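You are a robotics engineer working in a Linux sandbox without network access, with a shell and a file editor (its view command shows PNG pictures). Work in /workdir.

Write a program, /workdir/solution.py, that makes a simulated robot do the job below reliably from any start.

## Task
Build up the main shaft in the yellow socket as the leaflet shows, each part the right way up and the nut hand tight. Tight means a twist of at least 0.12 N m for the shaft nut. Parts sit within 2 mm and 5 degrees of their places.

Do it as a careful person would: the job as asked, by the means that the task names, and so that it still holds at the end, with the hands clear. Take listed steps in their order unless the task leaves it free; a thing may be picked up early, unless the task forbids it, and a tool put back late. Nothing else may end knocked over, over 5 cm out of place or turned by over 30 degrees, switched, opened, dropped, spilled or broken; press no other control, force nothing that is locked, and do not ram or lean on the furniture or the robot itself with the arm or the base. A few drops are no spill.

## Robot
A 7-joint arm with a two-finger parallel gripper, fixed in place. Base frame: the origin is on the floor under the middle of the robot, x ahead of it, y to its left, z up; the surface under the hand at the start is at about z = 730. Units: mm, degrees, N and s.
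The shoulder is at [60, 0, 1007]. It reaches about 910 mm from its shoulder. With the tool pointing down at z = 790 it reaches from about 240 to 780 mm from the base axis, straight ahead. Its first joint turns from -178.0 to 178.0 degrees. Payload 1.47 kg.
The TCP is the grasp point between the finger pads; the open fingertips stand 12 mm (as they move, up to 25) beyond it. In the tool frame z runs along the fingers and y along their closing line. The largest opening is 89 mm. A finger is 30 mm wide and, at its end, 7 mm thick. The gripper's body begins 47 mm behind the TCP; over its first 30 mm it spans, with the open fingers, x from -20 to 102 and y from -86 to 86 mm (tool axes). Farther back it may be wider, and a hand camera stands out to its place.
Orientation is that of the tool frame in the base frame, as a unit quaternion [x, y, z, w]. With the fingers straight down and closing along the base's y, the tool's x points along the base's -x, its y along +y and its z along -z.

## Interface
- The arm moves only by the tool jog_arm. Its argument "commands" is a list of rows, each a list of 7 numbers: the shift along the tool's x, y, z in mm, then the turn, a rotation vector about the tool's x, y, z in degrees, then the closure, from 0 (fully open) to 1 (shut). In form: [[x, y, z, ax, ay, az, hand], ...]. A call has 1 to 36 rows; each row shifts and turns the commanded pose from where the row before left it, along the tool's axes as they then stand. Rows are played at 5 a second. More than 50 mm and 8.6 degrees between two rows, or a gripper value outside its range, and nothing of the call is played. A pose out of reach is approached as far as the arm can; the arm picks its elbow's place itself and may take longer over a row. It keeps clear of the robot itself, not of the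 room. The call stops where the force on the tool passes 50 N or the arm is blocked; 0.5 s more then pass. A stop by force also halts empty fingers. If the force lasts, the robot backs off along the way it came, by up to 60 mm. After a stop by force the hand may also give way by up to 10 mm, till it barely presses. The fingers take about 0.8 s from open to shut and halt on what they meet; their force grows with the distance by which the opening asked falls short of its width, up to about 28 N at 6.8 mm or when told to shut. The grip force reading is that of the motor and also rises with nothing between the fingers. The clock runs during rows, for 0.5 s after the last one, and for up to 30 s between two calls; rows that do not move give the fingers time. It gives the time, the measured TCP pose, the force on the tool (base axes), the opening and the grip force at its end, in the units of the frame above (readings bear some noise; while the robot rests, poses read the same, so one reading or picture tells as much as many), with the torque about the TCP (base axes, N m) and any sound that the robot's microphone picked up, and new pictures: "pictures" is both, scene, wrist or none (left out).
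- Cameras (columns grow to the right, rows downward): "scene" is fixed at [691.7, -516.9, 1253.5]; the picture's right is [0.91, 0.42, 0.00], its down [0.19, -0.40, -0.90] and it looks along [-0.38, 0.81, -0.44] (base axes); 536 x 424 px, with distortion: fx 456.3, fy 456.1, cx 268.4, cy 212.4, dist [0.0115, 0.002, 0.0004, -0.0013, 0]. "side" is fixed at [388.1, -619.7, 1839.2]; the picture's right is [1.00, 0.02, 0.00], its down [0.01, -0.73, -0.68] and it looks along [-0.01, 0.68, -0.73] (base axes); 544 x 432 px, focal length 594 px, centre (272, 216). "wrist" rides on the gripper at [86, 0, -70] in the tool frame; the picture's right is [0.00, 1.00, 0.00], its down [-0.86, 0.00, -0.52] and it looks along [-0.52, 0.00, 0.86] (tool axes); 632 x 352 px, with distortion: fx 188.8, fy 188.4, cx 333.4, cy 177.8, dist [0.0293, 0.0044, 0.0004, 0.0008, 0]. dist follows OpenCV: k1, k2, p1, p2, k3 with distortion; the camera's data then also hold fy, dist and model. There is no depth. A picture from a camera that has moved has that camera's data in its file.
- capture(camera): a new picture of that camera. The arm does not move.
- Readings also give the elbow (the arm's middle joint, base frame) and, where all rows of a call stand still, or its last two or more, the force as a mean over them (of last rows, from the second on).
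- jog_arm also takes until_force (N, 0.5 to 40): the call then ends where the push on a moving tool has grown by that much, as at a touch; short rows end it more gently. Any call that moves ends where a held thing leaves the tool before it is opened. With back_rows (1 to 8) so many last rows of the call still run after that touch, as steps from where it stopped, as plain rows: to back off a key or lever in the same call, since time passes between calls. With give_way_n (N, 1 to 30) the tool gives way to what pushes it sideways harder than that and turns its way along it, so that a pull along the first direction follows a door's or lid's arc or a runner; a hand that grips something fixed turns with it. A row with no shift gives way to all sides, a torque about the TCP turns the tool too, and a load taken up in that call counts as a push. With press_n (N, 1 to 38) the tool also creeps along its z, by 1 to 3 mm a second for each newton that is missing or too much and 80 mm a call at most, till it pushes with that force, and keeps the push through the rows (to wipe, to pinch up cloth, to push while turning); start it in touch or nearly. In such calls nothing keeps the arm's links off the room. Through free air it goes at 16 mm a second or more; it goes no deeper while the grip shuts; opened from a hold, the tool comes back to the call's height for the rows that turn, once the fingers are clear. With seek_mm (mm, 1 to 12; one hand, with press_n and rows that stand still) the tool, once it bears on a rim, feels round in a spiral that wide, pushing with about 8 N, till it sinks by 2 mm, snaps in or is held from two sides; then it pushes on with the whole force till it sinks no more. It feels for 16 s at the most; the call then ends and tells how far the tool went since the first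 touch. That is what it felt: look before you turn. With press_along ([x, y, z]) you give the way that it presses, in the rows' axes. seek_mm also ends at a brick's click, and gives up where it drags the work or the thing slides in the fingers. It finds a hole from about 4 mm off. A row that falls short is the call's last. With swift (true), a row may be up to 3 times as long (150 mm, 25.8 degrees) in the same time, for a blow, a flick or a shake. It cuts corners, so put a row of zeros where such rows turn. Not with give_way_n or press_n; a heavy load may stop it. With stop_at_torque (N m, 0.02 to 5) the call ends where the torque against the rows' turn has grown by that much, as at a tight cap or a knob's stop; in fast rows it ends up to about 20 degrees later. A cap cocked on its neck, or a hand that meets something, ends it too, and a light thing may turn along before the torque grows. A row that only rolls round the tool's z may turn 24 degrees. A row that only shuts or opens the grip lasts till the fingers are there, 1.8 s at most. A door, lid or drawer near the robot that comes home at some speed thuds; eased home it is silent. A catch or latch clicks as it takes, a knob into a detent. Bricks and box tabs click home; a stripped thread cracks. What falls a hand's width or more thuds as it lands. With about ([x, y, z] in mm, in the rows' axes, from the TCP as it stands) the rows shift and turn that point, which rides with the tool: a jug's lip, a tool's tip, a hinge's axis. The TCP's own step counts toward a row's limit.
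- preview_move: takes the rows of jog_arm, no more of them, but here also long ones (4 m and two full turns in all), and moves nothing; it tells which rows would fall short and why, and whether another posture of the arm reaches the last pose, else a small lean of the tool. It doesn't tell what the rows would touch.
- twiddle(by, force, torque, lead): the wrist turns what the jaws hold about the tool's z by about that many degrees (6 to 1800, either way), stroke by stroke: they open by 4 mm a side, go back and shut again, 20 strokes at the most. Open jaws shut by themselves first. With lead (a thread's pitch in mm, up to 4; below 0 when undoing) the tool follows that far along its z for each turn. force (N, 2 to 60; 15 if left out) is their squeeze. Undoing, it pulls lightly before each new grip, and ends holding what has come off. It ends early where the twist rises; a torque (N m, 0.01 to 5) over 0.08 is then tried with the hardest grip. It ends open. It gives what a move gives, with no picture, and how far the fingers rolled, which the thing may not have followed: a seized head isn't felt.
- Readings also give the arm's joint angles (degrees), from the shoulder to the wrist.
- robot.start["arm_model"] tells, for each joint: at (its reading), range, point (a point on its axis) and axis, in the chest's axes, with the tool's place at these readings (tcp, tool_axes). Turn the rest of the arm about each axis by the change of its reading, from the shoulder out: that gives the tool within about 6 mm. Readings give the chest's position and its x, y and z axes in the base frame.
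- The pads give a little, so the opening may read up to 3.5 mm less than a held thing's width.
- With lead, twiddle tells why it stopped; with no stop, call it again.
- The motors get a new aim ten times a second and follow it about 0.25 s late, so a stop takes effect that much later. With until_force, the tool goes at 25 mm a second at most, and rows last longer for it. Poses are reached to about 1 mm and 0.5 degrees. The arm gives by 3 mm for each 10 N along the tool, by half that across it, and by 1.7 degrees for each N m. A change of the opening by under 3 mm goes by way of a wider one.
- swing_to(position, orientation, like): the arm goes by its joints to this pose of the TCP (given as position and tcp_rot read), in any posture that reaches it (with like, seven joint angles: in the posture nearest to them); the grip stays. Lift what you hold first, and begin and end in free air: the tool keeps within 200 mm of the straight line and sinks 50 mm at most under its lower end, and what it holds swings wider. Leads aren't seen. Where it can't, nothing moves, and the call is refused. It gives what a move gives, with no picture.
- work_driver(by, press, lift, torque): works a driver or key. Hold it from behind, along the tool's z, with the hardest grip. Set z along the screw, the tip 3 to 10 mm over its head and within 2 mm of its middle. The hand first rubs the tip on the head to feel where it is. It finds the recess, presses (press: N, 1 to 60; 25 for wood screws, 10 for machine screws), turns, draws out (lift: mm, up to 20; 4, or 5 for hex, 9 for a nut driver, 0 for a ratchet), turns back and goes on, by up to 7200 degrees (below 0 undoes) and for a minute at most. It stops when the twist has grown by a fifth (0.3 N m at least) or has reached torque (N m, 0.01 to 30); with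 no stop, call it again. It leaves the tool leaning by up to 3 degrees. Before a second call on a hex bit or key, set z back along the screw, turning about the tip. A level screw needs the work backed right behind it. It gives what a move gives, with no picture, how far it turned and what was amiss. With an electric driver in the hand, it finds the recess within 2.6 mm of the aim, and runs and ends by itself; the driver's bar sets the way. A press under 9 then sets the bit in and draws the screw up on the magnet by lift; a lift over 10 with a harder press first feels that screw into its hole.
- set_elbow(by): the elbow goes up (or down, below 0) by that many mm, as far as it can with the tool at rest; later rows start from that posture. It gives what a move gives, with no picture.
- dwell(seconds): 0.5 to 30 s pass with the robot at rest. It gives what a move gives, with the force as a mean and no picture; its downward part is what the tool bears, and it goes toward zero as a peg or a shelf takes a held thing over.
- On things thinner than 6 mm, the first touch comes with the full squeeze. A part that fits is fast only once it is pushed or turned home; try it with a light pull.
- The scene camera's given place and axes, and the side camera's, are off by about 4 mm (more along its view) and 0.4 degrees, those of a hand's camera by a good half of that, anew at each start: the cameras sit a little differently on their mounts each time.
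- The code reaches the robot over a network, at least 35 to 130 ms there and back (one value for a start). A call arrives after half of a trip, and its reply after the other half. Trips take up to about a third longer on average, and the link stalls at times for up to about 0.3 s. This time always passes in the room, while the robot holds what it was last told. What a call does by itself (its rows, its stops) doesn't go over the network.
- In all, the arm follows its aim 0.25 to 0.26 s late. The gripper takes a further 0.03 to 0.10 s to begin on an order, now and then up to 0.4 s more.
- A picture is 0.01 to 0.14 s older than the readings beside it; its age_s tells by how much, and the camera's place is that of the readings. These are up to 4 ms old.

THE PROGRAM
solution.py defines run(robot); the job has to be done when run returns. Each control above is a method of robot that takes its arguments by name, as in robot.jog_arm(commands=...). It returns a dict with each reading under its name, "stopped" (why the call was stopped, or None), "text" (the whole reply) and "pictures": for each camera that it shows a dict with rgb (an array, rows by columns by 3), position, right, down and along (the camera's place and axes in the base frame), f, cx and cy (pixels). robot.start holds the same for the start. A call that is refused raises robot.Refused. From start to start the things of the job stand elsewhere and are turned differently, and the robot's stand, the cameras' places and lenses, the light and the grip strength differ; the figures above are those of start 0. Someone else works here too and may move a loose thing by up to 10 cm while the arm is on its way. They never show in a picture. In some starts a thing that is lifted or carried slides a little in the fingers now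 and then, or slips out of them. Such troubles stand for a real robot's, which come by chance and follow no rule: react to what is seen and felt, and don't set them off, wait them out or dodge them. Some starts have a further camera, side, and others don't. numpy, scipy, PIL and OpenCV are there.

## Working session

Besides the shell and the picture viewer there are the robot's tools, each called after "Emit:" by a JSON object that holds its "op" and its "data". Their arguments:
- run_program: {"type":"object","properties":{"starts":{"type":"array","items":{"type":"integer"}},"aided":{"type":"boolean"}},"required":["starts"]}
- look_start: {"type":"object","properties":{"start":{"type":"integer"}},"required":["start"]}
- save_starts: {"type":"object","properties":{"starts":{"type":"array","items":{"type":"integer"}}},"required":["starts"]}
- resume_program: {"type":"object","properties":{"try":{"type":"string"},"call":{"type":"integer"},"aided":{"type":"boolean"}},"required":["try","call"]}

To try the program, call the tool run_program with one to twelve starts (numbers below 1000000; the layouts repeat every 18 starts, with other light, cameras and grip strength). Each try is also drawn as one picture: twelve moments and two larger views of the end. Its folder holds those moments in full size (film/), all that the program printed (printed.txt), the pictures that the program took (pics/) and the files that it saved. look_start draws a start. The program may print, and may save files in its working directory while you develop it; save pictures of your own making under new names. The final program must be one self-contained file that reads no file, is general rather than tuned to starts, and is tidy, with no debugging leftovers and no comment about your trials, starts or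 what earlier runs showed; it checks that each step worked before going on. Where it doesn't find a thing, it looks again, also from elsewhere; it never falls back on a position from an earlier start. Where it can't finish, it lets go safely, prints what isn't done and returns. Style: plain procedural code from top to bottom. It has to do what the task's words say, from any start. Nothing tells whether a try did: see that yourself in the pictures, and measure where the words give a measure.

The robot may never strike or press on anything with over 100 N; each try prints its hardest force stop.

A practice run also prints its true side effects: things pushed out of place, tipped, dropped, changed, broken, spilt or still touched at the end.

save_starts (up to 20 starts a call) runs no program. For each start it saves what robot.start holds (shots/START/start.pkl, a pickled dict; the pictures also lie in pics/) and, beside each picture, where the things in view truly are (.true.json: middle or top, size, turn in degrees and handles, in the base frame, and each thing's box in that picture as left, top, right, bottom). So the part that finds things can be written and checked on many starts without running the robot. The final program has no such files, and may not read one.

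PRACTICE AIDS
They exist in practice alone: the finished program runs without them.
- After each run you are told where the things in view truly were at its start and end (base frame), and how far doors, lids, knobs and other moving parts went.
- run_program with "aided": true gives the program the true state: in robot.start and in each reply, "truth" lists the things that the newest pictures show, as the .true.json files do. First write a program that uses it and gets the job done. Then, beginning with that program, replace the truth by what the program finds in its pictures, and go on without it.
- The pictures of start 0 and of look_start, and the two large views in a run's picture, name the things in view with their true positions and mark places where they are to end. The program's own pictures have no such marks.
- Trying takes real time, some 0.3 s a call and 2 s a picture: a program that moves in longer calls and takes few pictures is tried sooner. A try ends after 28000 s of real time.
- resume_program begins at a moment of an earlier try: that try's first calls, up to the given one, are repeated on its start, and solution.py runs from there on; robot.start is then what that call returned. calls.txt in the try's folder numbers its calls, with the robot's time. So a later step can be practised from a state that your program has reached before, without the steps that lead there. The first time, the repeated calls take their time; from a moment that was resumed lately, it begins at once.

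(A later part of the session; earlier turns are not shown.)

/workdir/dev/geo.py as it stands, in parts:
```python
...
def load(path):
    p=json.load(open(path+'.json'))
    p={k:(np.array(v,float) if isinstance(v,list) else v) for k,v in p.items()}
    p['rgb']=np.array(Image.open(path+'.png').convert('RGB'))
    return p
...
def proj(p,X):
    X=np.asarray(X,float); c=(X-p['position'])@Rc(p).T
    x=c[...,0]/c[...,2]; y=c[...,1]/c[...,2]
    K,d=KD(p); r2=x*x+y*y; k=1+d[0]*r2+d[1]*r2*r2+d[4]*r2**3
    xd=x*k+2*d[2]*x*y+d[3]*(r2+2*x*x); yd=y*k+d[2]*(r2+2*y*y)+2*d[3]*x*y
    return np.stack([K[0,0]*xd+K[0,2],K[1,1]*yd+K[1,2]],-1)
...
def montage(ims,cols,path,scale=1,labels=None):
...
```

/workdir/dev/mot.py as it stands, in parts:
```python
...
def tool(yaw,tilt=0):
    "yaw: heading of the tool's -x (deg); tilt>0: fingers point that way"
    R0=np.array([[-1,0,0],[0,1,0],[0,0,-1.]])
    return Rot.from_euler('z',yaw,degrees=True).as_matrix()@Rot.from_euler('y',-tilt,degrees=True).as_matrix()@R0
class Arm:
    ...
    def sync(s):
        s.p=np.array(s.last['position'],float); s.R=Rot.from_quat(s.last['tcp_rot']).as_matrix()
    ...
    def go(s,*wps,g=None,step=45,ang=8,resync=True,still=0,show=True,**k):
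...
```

View /workdir/pics/a.png

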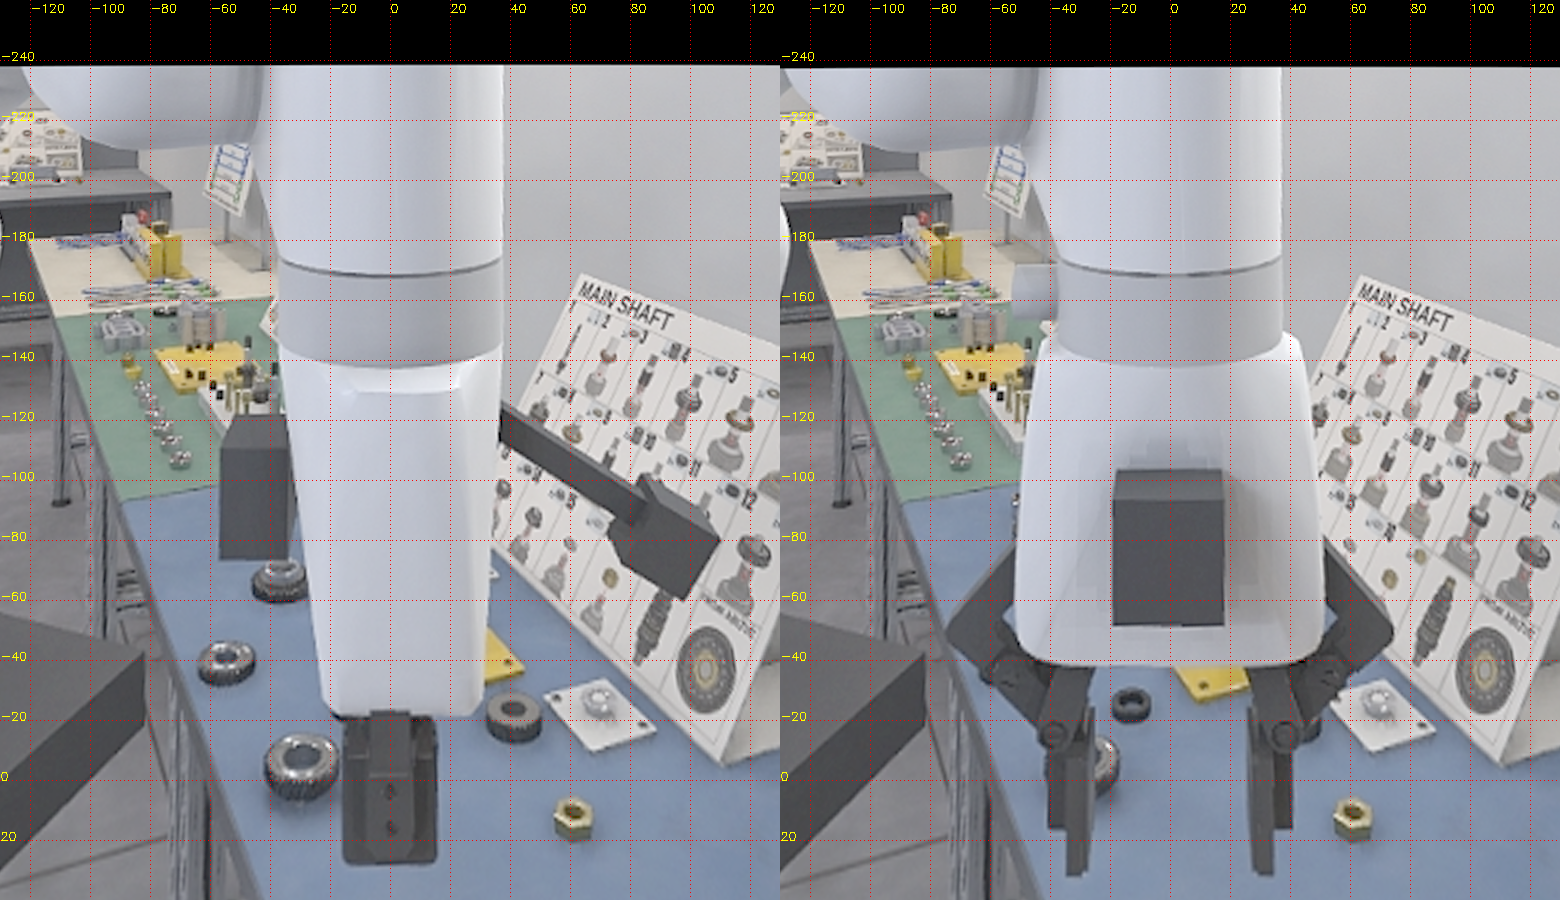

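Emit:
{"op": "run_program", "data": {"starts": [0]}}

```text
start 0: the program ran to its end; ended at 86 s after 44 calls; force stops 0; side effects: none; picture: runs/006_start0/film.png
truly, at the start (base frame, mm): 
truly, at the end (base frame, mm): 
3] [-0.11 -0.01 -0.02] F [-0.7, -0.2, 0.9] M [0.0, -0.03, -0.01] gap 61.7 0.1 stop None q [75.5, 32.7, -18.9, 106.2, 14.6, 43.5, -141.4]
spacer
t 55.1 p [353.8 238.3 832.4] err [1.8 0.3 2.4] [ 0.   -0.16 -0.08] F [0.5, -0.1, -0.6] M [0.01, -0.03, -0.02] gap 61.7 0.0 stop None q [46.6, -4.1, -7.6, 146.4, -1.0, 37.6, 129.9]
t 56.3 p [350.9 222.3 782.8] err [-1.1 -0.7 -2.2] [ 0.   -0.16 -0.08] F [0.0, -0.2, 1.0] M [0.0, 0.0, -0.03] gap 61.7 0.1 stop None q [45.5, 2.1, -8.0, 150.4, 0.5, 27.4, 127.2]
g10
t 60.5 p [347.1 155.9 829.4] err [-1.9  2.2 -0.6] [0.23 0.4  0.16] F [-0.1, -0.1, 1.0] M [0.0, -0.02, 0.01] gap 61.7 0.1 stop None q [50.5, -14.2, -23.4, 156.2, -8.6, 37.4, 94.6]
t 61.7 p [357.6 140.  785.6] err [ 1.1 -0.7  0.6] [-0.02 -0.26 -0.26] F [-0.2, 0.1, -0.1] M [-0.06, 0.0, 0.0] gap 61.7 0.0 stop None q [50.1, -5.0, -25.8, 157.9, -5.1, 26.5, 89.2]
hub
t 65.9 p [472.2 268.4 828.8] err [ 0.2  0.7 -1.2] [ 0.1  -0.06  0.1 ] F [-0.2, 0.1, 0.2] M [0.01, -0.01, -0.01] gap 61.7 0.1 stop None q [52.1, 16.1, -19.5, 122.4, 7.8, 42.6, 87.4]
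t 67.2 p [479.4 253.9 785.9] err [-0.1 -0.8  0.9] [ 0.1  -0.06  0.1 ] F [0.0, 0.1, -0.1] M [-0.02, 0.0, 0.01] gap 61.7 0.1 stop None q [49.4, 21.1, -18.3, 123.8, 10.9, 36.4, 83.3]
w
t 71.6 p [533.3 307.8 830.8] err [-1.3 -0.6  0.8] [ 0.13  0.19 -0.05] F [0.3, -0.7, -0.2] M [0.02, 0.01, 0.02] gap 61.7 0.0 stop None q [50.2, 28.5, -19.6, 103.7, 12.3, 50.0, 94.9]
t 73.6 p [540.8 295.4 785. ] err [1.1 1.1 0. ] [ 0.13  0.19 -0.05] F [-0.8, 0.0, -0.6] M [0.01, -0.01, 0.02] gap 61.7 0.0 stop None q [47.9, 33.1, -18.2, 105.0, 14.5, 44.3, 92.0]
nut
t 77.7 p [533.8 176.9 828.9] err [-1.5 -1.5 -1.1] [-0.22  0.08 -0.13] F [-0.2, 0.1, 0.3] M [0.02, 0.0, -0.01] gap 61.7 0.1 stop None q [41.7, 18.8, -22.2, 118.8, 9.9, 44.2, 53.6]
t 78.9 p [548.  168.6 785.3] err [ 1.2 -0.2  0.3] [-0.22  0.08 -0.13] F [-0.1, -0.1, -0.7] M [-0.01, -0.01, 0.0] gap 61.7 0.0 stop None q [38.6, 25.7, -20.2, 117.3, 13.5, 39.3, 49.8]
g13
t 83.0 p [602.4  39.  828.9] err [-0.9 -0.4 -1.1] [-0.07  0.15  0.01] F [0.2, 0.8, 0.1] M [0.02, -0.02, -0.01] gap 61.7 0.1 stop None q [28.4, 26.2, -26.7, 109.2, 15.4, 48.2, 33.6]
t 84.2 p [615.9  30.9 784.5] err [ 1.1  1.1 -0.5] [-0.07  0.15  0.01] F [-0.5, 0.4, -0.2] M [0.02, 0.03, -0.01] gap 61.7 0.1 stop None q [25.1, 33.0, -24.2, 106.8, 18.7, 44.2, 30.8]
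t 85.9 p [614.7  28.  981.1] err [-0.1 -1.8  1.1] [-0.08 -0.22 -0.13] F [0.1, 0.3, -1.6] M [0.0, 0.01, 0.0] gap 61.7 0.0 stop None q [27.2, 17.6, -28.4, 94.5, 8.8, 69.9, 37.0]
```

```bash
cd /workdir/dev; python3 -c "
from geo import *
import glob
fs=sorted(glob.glob('../runs/006_start0/pics/*wrist.png'))[1:]
print(len(fs))
montage([np.array(Image.open(f).convert('RGB'))[90:240,258:408] for f in fs[1::2]],5,'../pics/a.png',2.6,labels=[f[-13:] for f in fs[1::2]])
montage([np.array(Image.open(f).convert('RGB')) for f in fs[0::2]],3,'../pics/b.png',labels=[f[-13:] for f in fs[::2]])
"
```

```text
28
```

View /workdir/pics/a.png

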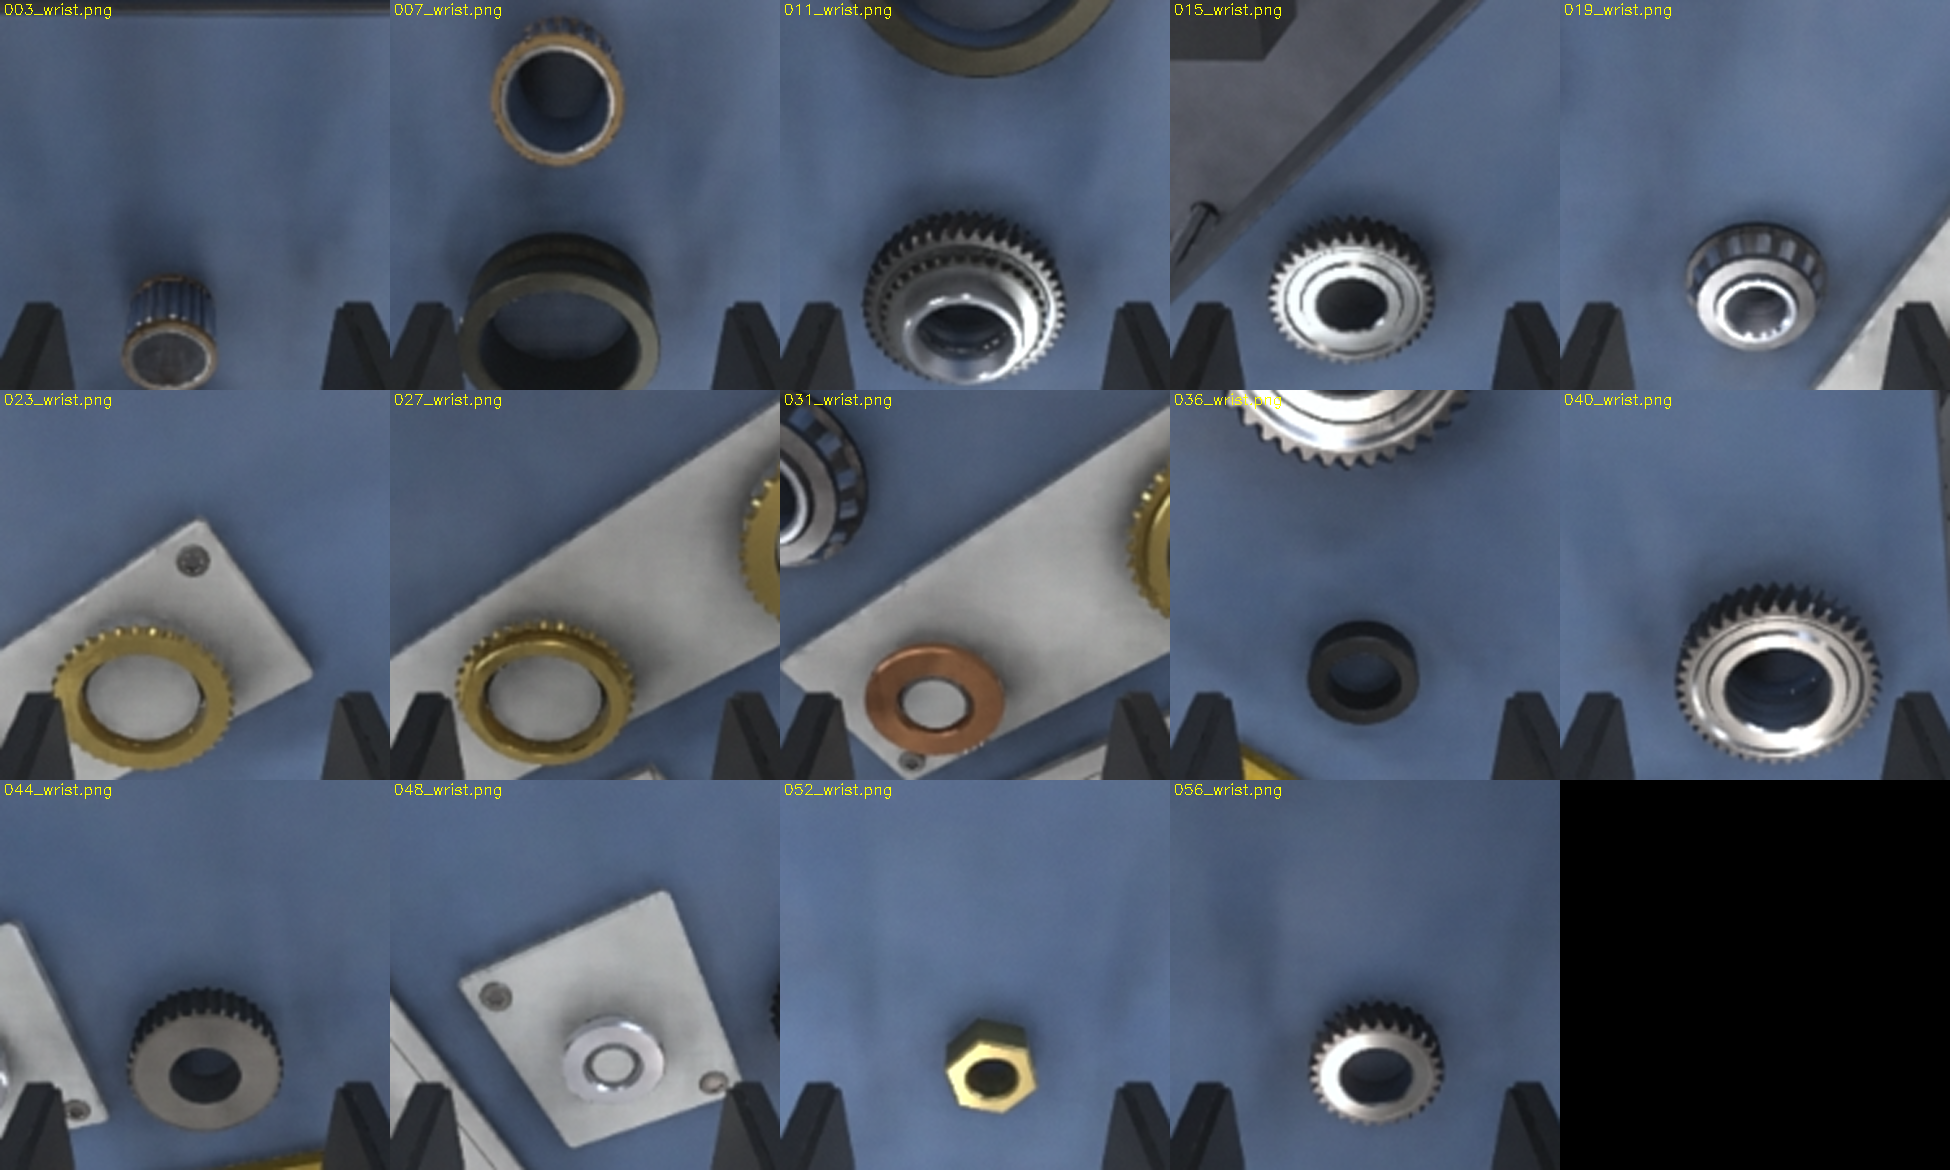

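View /workdir/pics/b.png

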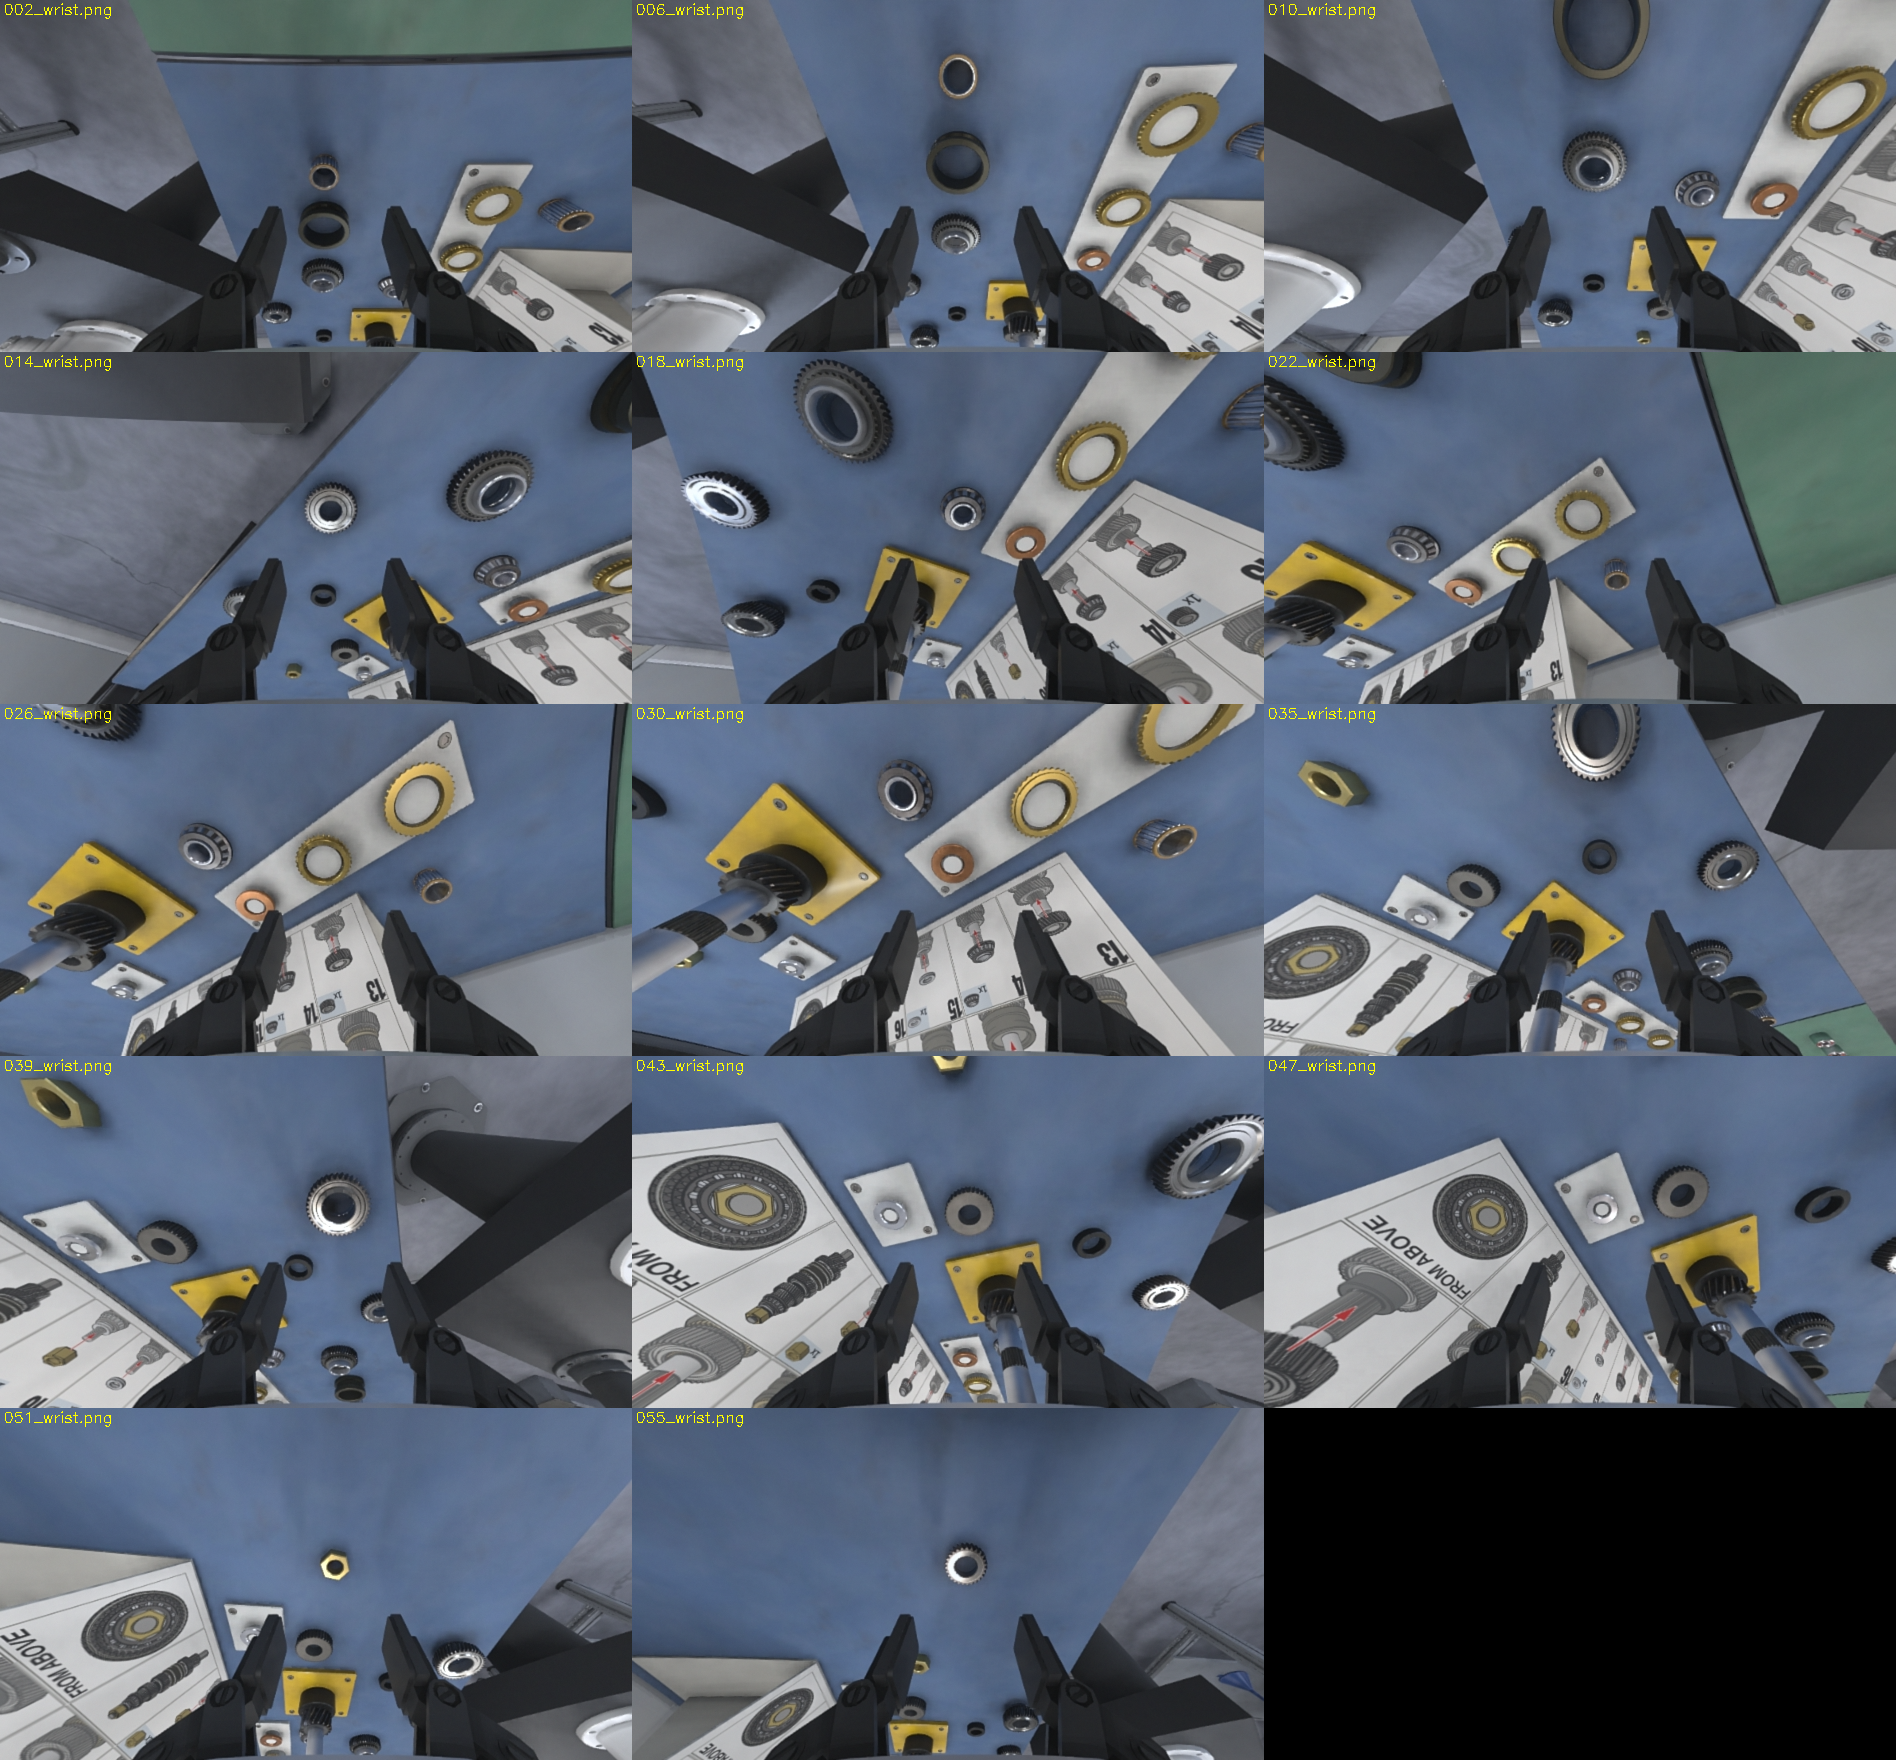

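```bash
cd /workdir; cat > solution.py <<'E'
import sys; sys.path.insert(0,'/workdir/dev')
from mot import *
def run(robot):
    A=Arm(robot)
    S=np.array([393,332.,908])
    k=dict(resync=False)
    A.go(([330,300,1000],tool(-20)),**k)
    for yaw in (-20,-110,-200,-270):
        R=tool(yaw)
        A.go((S+[0,0,45],R),pictures='wrist',still=1,**k)
        A.go((S+[0,0,45],R),still=2,**k)
        if yaw in (-110,-200,-20): A.go((S+[0,0,35]-R[:,0]*(86 if yaw==-110 else 40),R),pictures='wrist',still=1,**k)
        A.go((S+[0,0,45],R),**k)
    R=tool(-270)
    for z in (880,840,800):
        A.go((np.array([S[0],S[1]-70,960]) if z==880 else A.p,R),(np.array([S[0],S[1]-70,z]),R),pictures='wrist',still=1,**k)
    A.go(([440,170,800],R),g=1,**k)
    A.go(([440,170,765],R),still=2,**k)
    r=A.go(([440,170,745],R),until_force=3,step=2,**k); print(r['text'])
    A.sync()
    r=A.go((A.p,None),still=3)
    r=A.go((A.p,None),still=3)
    r=A.go((A.p+[0,0,1],None),still=3)
    r=A.go((A.p+[0,0,1],None),still=3)
    r=A.go((A.p+[0,0,10],None),still=3)
    for d in (0.3,0.3,0.3,-0.3,-0.3,-0.3,1,-1):
        A.go((A.p+[d,0,0],None),**k)
    A.go(([440,170,960],R),([S[0],S[1],960],R),(S+[0,0,35],R),still=1)
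    r=A.go((S+[0,0,15],R),until_force=3,step=2); print(r['text'])
    A.sync()
    r=A.go((A.p,None),still=3)
    r=A.go((A.p+[0,0,30],None),still=3)
E
```

```text
(no output)
```

Emit:
{"op": "run_program", "data": {"starts": [0]}}

```text
start 0: the program ran to its end; ended at 56 s after 39 calls; force stops 0; side effects: none; picture: runs/007_start0/film.png
truly, at the start (base frame, mm): 
truly, at the end (base frame, mm): 
 [53.2, 14.5, -27.8, 139.6, 14.7, 28.3, 103.1]
t 44.2 p [441.3 170.1 766.1] err [ 0.2  0.4 -0.1] [0. 0. 0.] F [-0.1, 0.4, 0.8] M [0.02, -0.04, -0.01] gap 0.1 22.0 stop None q [53.3, 14.5, -27.8, 139.7, 14.7, 28.3, 103.1]
t 45.0 p [441.3 170.1 766.1] err [ 0.5  0.4 -0.1] [0. 0. 0.] F [-0.4, 0.3, 0.0] M [-0.02, 0.0, 0.0] gap 0.1 22.1 stop None q [53.3, 14.5, -27.8, 139.7, 14.7, 28.3, 103.1]
t 45.8 p [441.3 170.1 766.1] err [ 0.8  0.4 -0.1] [0. 0. 0.] F [-0.3, 0.4, -0.4] M [0.03, 0.0, 0.04] gap 0.1 21.8 stop None q [53.3, 14.5, -27.8, 139.7, 14.7, 28.3, 103.1]
t 46.6 p [440.5 169.9 766.2] err [0.3 0.2 0. ] [0. 0. 0.] F [-0.5, 0.0, -0.1] M [-0.02, 0.02, -0.03] gap 0.1 22.2 stop None q [53.3, 14.3, -27.9, 139.9, 14.6, 28.2, 103.2]
t 47.5 p [441.1 170.3 766.2] err [-0.1  0.6  0. ] [0. 0. 0.] F [0.0, 0.9, 0.9] M [0.0, 0.01, 0.02] gap 0.1 22.1 stop None q [53.2, 14.5, -27.8, 139.6, 14.6, 28.3, 103.2]
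t 48.3 p [440.2 169.7 766.1] err [ 0.   0.  -0.1] [0. 0. 0.] F [-0.8, 0.5, -0.8] M [0.01, 0.04, 0.01] gap 0.1 21.9 stop None q [53.3, 14.3, -27.9, 139.9, 14.6, 28.2, 103.2]
t 51.1 p [391.7 333.2 941.7] err [-1.3  1.2 -1.3] [-0.24 -0.08 -0.  ] F [-0.8, -0.3, 0.3] M [-0.01, 0.01, 0.01] gap 0.1 22.1 stop None q [61.5, 1.8, -16.4, 119.3, 0.3, 59.1, 134.9]
t 52.7 p [393.1 332.7 938.2] err [ 0.1  0.7 15.2] [-0.24 -0.08 -0.  ] F [0.3, -0.6, 1.4] M [0.02, 0.02, 0.01] gap 0.1 21.7 stop stopped in row 5: the force on the tool changed by as much as was asked; the commanded pose now lies on the row's line, as far along as the tool got q [61.3, 2.1, -16.4, 119.5, 0.4, 58.6, 134.7]
clock: 52.7
position: [393.1, 332.7, 938.2]
tcp_rot: [0.707, -0.707, 0.002, 0.001]
wrist_force: [0.3, -0.6, 1.4]
moment: [0.02, 0.02, 0.01]
finger_gap: 0.1
gripper_force: 21.7
joint angles: [61.3, 2.1, -16.4, 119.5, 0.4, 58.6, 134.7]
elbow: [101.8, 44.2, 1298.0]
joints allow a turn about the tool's z of: [40.0, -310.0]
chest position: [-0.0, 0.2, 1007.1]
chest axes: [[1.0, 0.0, 0.0], [0.0, 1.0, 0.0], [0.0, 0.0, 1.0]]
stopped in row 5: the force on the tool changed by as much as was asked; the commanded pose now lies on the row's line, as far along as the tool got
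t 54.1 p [393.  332.8 938.2] err [-0.1  0.1  0. ] [0. 0. 0.] F [0.2, -0.5, -0.1] M [-0.01, -0.02, -0.04] gap 0.1 21.9 stop None q [61.3, 2.1, -16.4, 119.5, 0.4, 58.6, 134.7]
t 55.5 p [393.  331.4 969.1] err [-0.1 -1.3  0.9] [0. 0. 0.] F [0.1, -0.5, 0.3] M [0.01, -0.02, -0.04] gap 0.1 22.1 stop None q [61.0, 0.2, -16.0, 116.5, -0.2, 63.5, 135.0]
```

```bash
cd /workdir/dev; cut -c1-135 ../runs/007_start0/printed.txt | head -24; python3 -c "
from geo import *
import glob
fs=sorted(glob.glob('../runs/007_start0/pics/*wrist.png'))[1:]
print(len(fs))
montage([np.array(Image.open(f).convert('RGB'))[:,233:433] for f in fs],5,'../pics/a.png',1.7,labels=[f[-13:] for f in fs])
"
```

```text
t 2.5 p [ 330.3  298.1 1000.1] err [ 0.3 -1.9  0.1] [0.04 0.23 0.19] F [0.6, 0.1, 0.6] M [-0.01, 0.04, 0.01] gap 88.8 0.2 stop None q [
t 3.8 p [392.6 331.3 952.5] err [-0.4 -0.7 -0.5] [0.02 0.11 0.3 ] F [0.2, 1.2, 0.2] M [0.0, 0.0, 0.02] gap 88.8 0.0 stop None q [71.2, 
t 5.0 p [392.4 331.3 952.5] err [-0.6 -0.7 -0.5] [0.13 0.09 0.3 ] F [0.4, 0.2, -0.1] M [0.01, 0.0, 0.02] gap 88.8 0.0 stop None q [71.2
t 6.0 p [430.6 317.8 941.6] err [ 0.  -0.5 -1.4] [-0.11  0.02 -0.04] F [0.0, -0.7, 0.1] M [0.01, 0.03, 0.0] gap 88.8 0.1 stop None q [6
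t 6.9 p [393.1 332.2 951.6] err [ 0.1  0.2 -1.4] [-0.02 -0.11 -0.04] F [0.1, -0.4, 0.1] M [0.02, 0.0, 0.0] gap 88.8 0.0 stop None q [70
t 10.1 p [393.1 333.  953.3] err [0.1 1.  0.3] [-0.16  0.03 -0.11] F [0.2, -0.1, 0.0] M [0.04, 0.01, 0.01] gap 88.8 0.1 stop None q [67
t 11.3 p [393.  332.9 953.3] err [0.  0.9 0.3] [-0.16  0.03 -0.11] F [0.2, -0.2, 1.1] M [0.0, 0.03, 0.02] gap 88.8 0.0 stop None q [67.
t 12.6 p [363.8 252.9 943. ] err [0.2 1.7 0. ] [-0.16  0.03 -0.11] F [0.4, 0.7, -0.5] M [0.01, 0.0, -0.02] gap 88.8 0.0 stop None q [70
t 14.3 p [391.9 332.1 952.4] err [-1.1  0.1 -0.6] [-0.16  0.03  0.05] F [-0.2, 0.3, -0.2] M [0.02, 0.04, 0.0] gap 88.8 0.0 stop None q 
t 18.3 p [392.7 331.8 952.6] err [-0.3 -0.2 -0.4] [ 0.02  0.11 -0.04] F [0.0, -0.4, 0.8] M [0.01, -0.02, 0.01] gap 88.8 0.1 stop None q
t 19.6 p [392.7 331.8 952.6] err [-0.3 -0.2 -0.4] [ 0.02  0.11 -0.04] F [0.7, -0.1, -0.4] M [0.02, -0.01, 0.01] gap 88.8 0.1 stop None 
t 20.6 p [355.2 344.4 943.1] err [-0.2 -1.3  0.1] [ 0.02  0.11 -0.04] F [0.3, 0.5, 0.6] M [0.06, 0.0, -0.01] gap 88.8 0.1 stop None q [
t 21.4 p [392.8 330.4 952.2] err [-0.2 -1.6 -0.8] [0.04 0.23 0.08] F [0.6, -0.2, 0.6] M [-0.01, 0.02, 0.02] gap 88.8 0.1 stop None q [6
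t 24.0 p [392.6 332.5 952.6] err [-0.4  0.5 -0.4] [ 0.08 -0.08 -0.  ] F [0.1, -0.8, -0.5] M [-0.02, 0.01, 0.0] gap 88.8 0.1 stop None q
t 25.2 p [392.7 332.4 952.6] err [-0.3  0.4 -0.4] [ 0.08 -0.08  0.08] F [0.7, -0.1, 0.7] M [0.01, -0.01, -0.01] gap 88.8 0.1 stop None 
t 26.1 p [392.7 332.4 952.6] err [-0.3  0.4 -0.4] [ 0.08 -0.08  0.08] F [-0.6, 0.5, -0.4] M [0.0, 0.01, 0.0] gap 88.8 0.1 stop None q [
t 27.7 p [392.9 261.  880. ] err [-0.1 -1.   0. ] [0.   0.   0.08] F [1.1, -0.1, -0.4] M [0.01, 0.04, -0.01] gap 88.8 0.1 stop None q [
t 28.9 p [395.  261.2 841.1] err [ 2.  -0.8  1.1] [ 0.08 -0.08  0.08] F [0.0, 0.5, -0.2] M [-0.02, -0.03, 0.01] gap 88.8 0.0 stop None 
t 30.2 p [397.4 265.2 809.6] err [4.4 3.2 9.6] [ 2.11 -0.81  0.16] F [-1.3, 0.7, 17.2] M [0.87, -0.07, 0.01] gap 88.8 0.0 stop None q [
t 31.4 p [440.8 168.7 799.3] err [ 0.8 -1.3 -0.7] [0.24 0.08 0.16] F [0.0, 0.2, 0.2] M [0.03, -0.03, 0.01] gap 0.1 21.5 stop None q [51
t 32.6 p [440.6 169.8 762.5] err [ 0.6 -0.2 -2.5] [0.24 0.08 0.16] F [-0.4, -0.1, 0.4] M [-0.05, 0.03, -0.01] gap 0.1 22.5 stop None q 
t 34.6 p [440.2 169.7 754.2] err [ 0.2 -0.3  9.2] [0.08 0.08 0.16] F [-0.4, -0.1, -0.5] M [0.02, 0.0, 0.0] gap 0.1 22.1 stop stopped in
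clock: 34.6
position: [440.2, 169.7, 754.2]
10
```

View /workdir/pics/a.png

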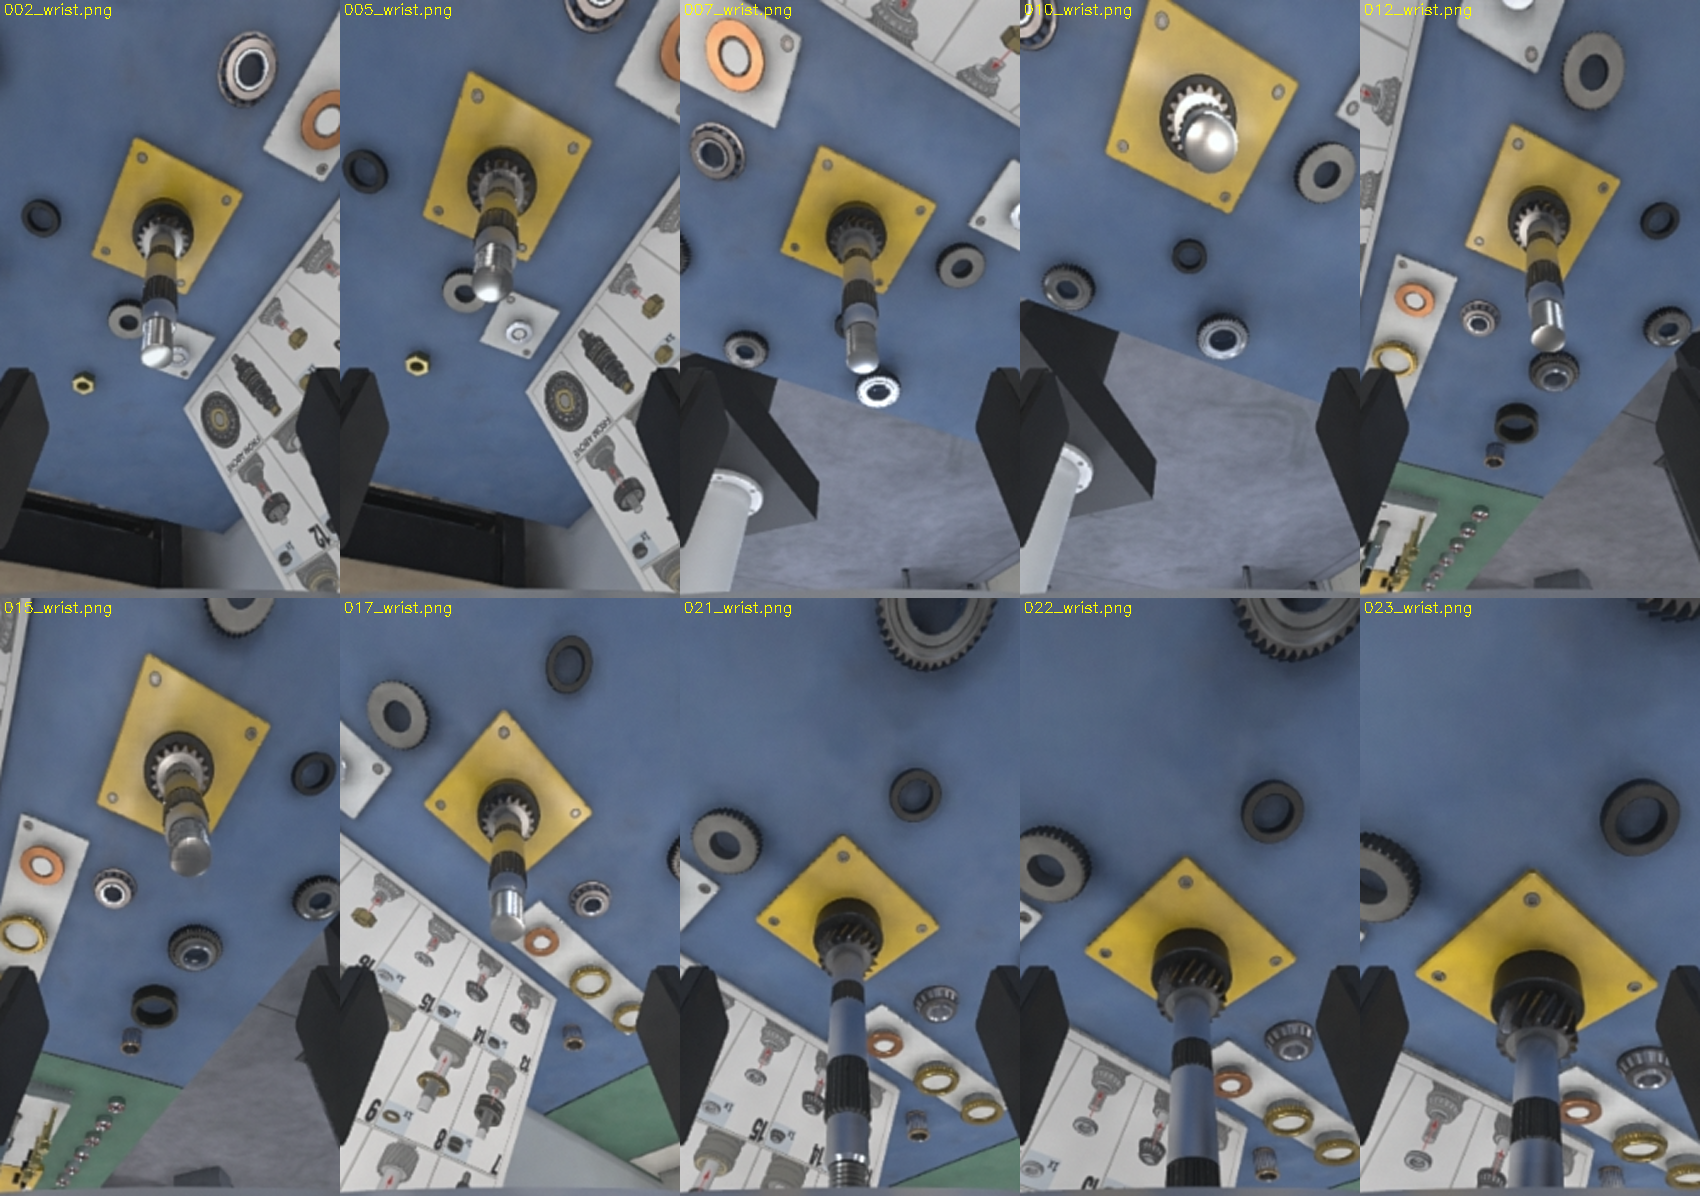

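```bash
cd /workdir/dev; cut -c1-125 ../runs/007_start0/printed.txt | sed -n 36,48p; cat > t3.py <<'E'
from geo import *
from mot import *
from scipy.optimize import least_squares
import glob
def plate_corners(p,guess,z=735):
    # ortho image round the guess, yellow mask, sub-pixel edges -> four corners in pixels
    s=4; g=np.arange(-90,90,1/s); X,Y=np.meshgrid(g+guess[0],g+guess[1])
    uv=proj(p,np.stack([X,Y,0*X+z],-1)).astype(np.float32)
    im=cv2.remap(p['rgb'].astype(np.float32),uv[...,0],uv[...,1],cv2.INTER_LINEAR)
    y=(im[...,0]+im[...,1])/2-im[...,2]
    m=(y>25).astype(np.uint8); n,l,st,_=cv2.connectedComponentsWithStats(m); k=1+np.argmax(st[1:,4])
    pts=np.argwhere(l==k)[:,::-1].astype(np.float32)
    r=cv2.minAreaRect(pts)
    return np.array(r[0])/s-90+guess,np.array(r[1])/s,r[2],im
if __name__=='__main__':
  ims=[]
  for f in sorted(glob.glob('../runs/007_start0/pics/*wrist.png'))[1:]:
    p=load(f[:-4]); c,sz,a,im=plate_corners(p,np.array([393,330.]),734); print(f[-13:],c.round(2),sz.round(1),round(a,2),p['position']);ims.append(im.astype(np.uint8)[::2,::2])
  montage(ims,5,'../pics/a.png')
E
python3 t3.py
```

```text
t 36.0 p [440.4 169.8 754.2] err [0.2 0.1 0. ] [ 0.16  0.   -0.  ] F [-0.6, 0.2, -0.1] M [0.0, 0.0, -0.03] gap 0.1 22.2 stop 
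t 37.5 p [440.  169.7 754.2] err [-0.2  0.   0. ] [0. 0. 0.] F [0.1, 0.4, -0.4] M [0.01, 0.01, 0.04] gap 0.1 22.0 stop None q
t 38.9 p [440.  169.7 755.3] err [-0.2  0.   0.1] [0. 0. 0.] F [-0.5, 0.0, -0.7] M [-0.03, 0.02, 0.01] gap 0.1 21.9 stop None
t 40.3 p [440.1 169.6 756.3] err [-0.1 -0.1  0.1] [0. 0. 0.] F [0.5, -0.7, 0.0] M [-0.01, -0.01, 0.0] gap 0.1 22.5 stop None 
t 41.7 p [440.6 170.6 766.6] err [0.4 0.9 0.4] [0. 0. 0.] F [0.0, -0.2, -0.3] M [0.01, 0.0, 0.02] gap 0.1 21.8 stop None q [5
t 42.5 p [440.6 170.6 766.6] err [0.1 0.9 0.4] [0. 0. 0.] F [0.3, 0.4, -0.9] M [-0.01, 0.01, 0.01] gap 0.1 22.0 stop None q [
t 43.4 p [441.6 170.4 766.2] err [0.8 0.7 0. ] [0. 0. 0.] F [0.9, -0.1, -0.4] M [-0.03, 0.01, 0.0] gap 0.1 22.3 stop None q [
t 44.2 p [441.3 170.1 766.1] err [ 0.2  0.4 -0.1] [0. 0. 0.] F [-0.1, 0.4, 0.8] M [0.02, -0.04, -0.01] gap 0.1 22.0 stop None
t 45.0 p [441.3 170.1 766.1] err [ 0.5  0.4 -0.1] [0. 0. 0.] F [-0.4, 0.3, 0.0] M [-0.02, 0.0, 0.0] gap 0.1 22.1 stop None q 
t 45.8 p [441.3 170.1 766.1] err [ 0.8  0.4 -0.1] [0. 0. 0.] F [-0.3, 0.4, -0.4] M [0.03, 0.0, 0.04] gap 0.1 21.8 stop None q
t 46.6 p [440.5 169.9 766.2] err [0.3 0.2 0. ] [0. 0. 0.] F [-0.5, 0.0, -0.1] M [-0.02, 0.02, -0.03] gap 0.1 22.2 stop None q
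t 47.5 p [441.1 170.3 766.2] err [-0.1  0.6  0. ] [0. 0. 0.] F [0.0, 0.9, 0.9] M [0.0, 0.01, 0.02] gap 0.1 22.1 stop None q [
t 48.3 p [440.2 169.7 766.1] err [ 0.   0.  -0.1] [0. 0. 0.] F [-0.8, 0.5, -0.8] M [0.01, 0.04, 0.01] gap 0.1 21.9 stop None 
002_wrist.png [395.56 321.94] [103.2 114. ] 45.0 [ 311.6  359.6 1023.8]
005_wrist.png [394.62 322.  ] [103.4 113.7] 45.0 [ 349.7  346.7 1012.9]
007_wrist.png [392.75 321.62] [103.8 114. ] 45.0 [ 422.1  412.9 1024. ]
010_wrist.png [393.61 323.11] [103.4 113.8] 44.86 [ 392.6  332.9 1013.8]
012_wrist.png [392.94 323.94] [103.1 113.8] 45.0 [ 472.9  301.8 1023.6]
015_wrist.png [393.75 323.75] [103.2 113.5] 45.0 [ 435.4  314.4 1014.2]
017_wrist.png [395.13 324.37] [103.4 113.6] 45.12 [ 392.2  246.  1023.5]
021_wrist.png [394.55 327.43] [105.2 115.3] 45.14 [392.2 174.7 951.1]
022_wrist.png [394.56 328.19] [106.1 115.8] 45.0 [394.4 174.8 912.1]
023_wrist.png [393.94 329.56] [107.5 117.6] 45.0 [396.2 176.4 877.5]
```

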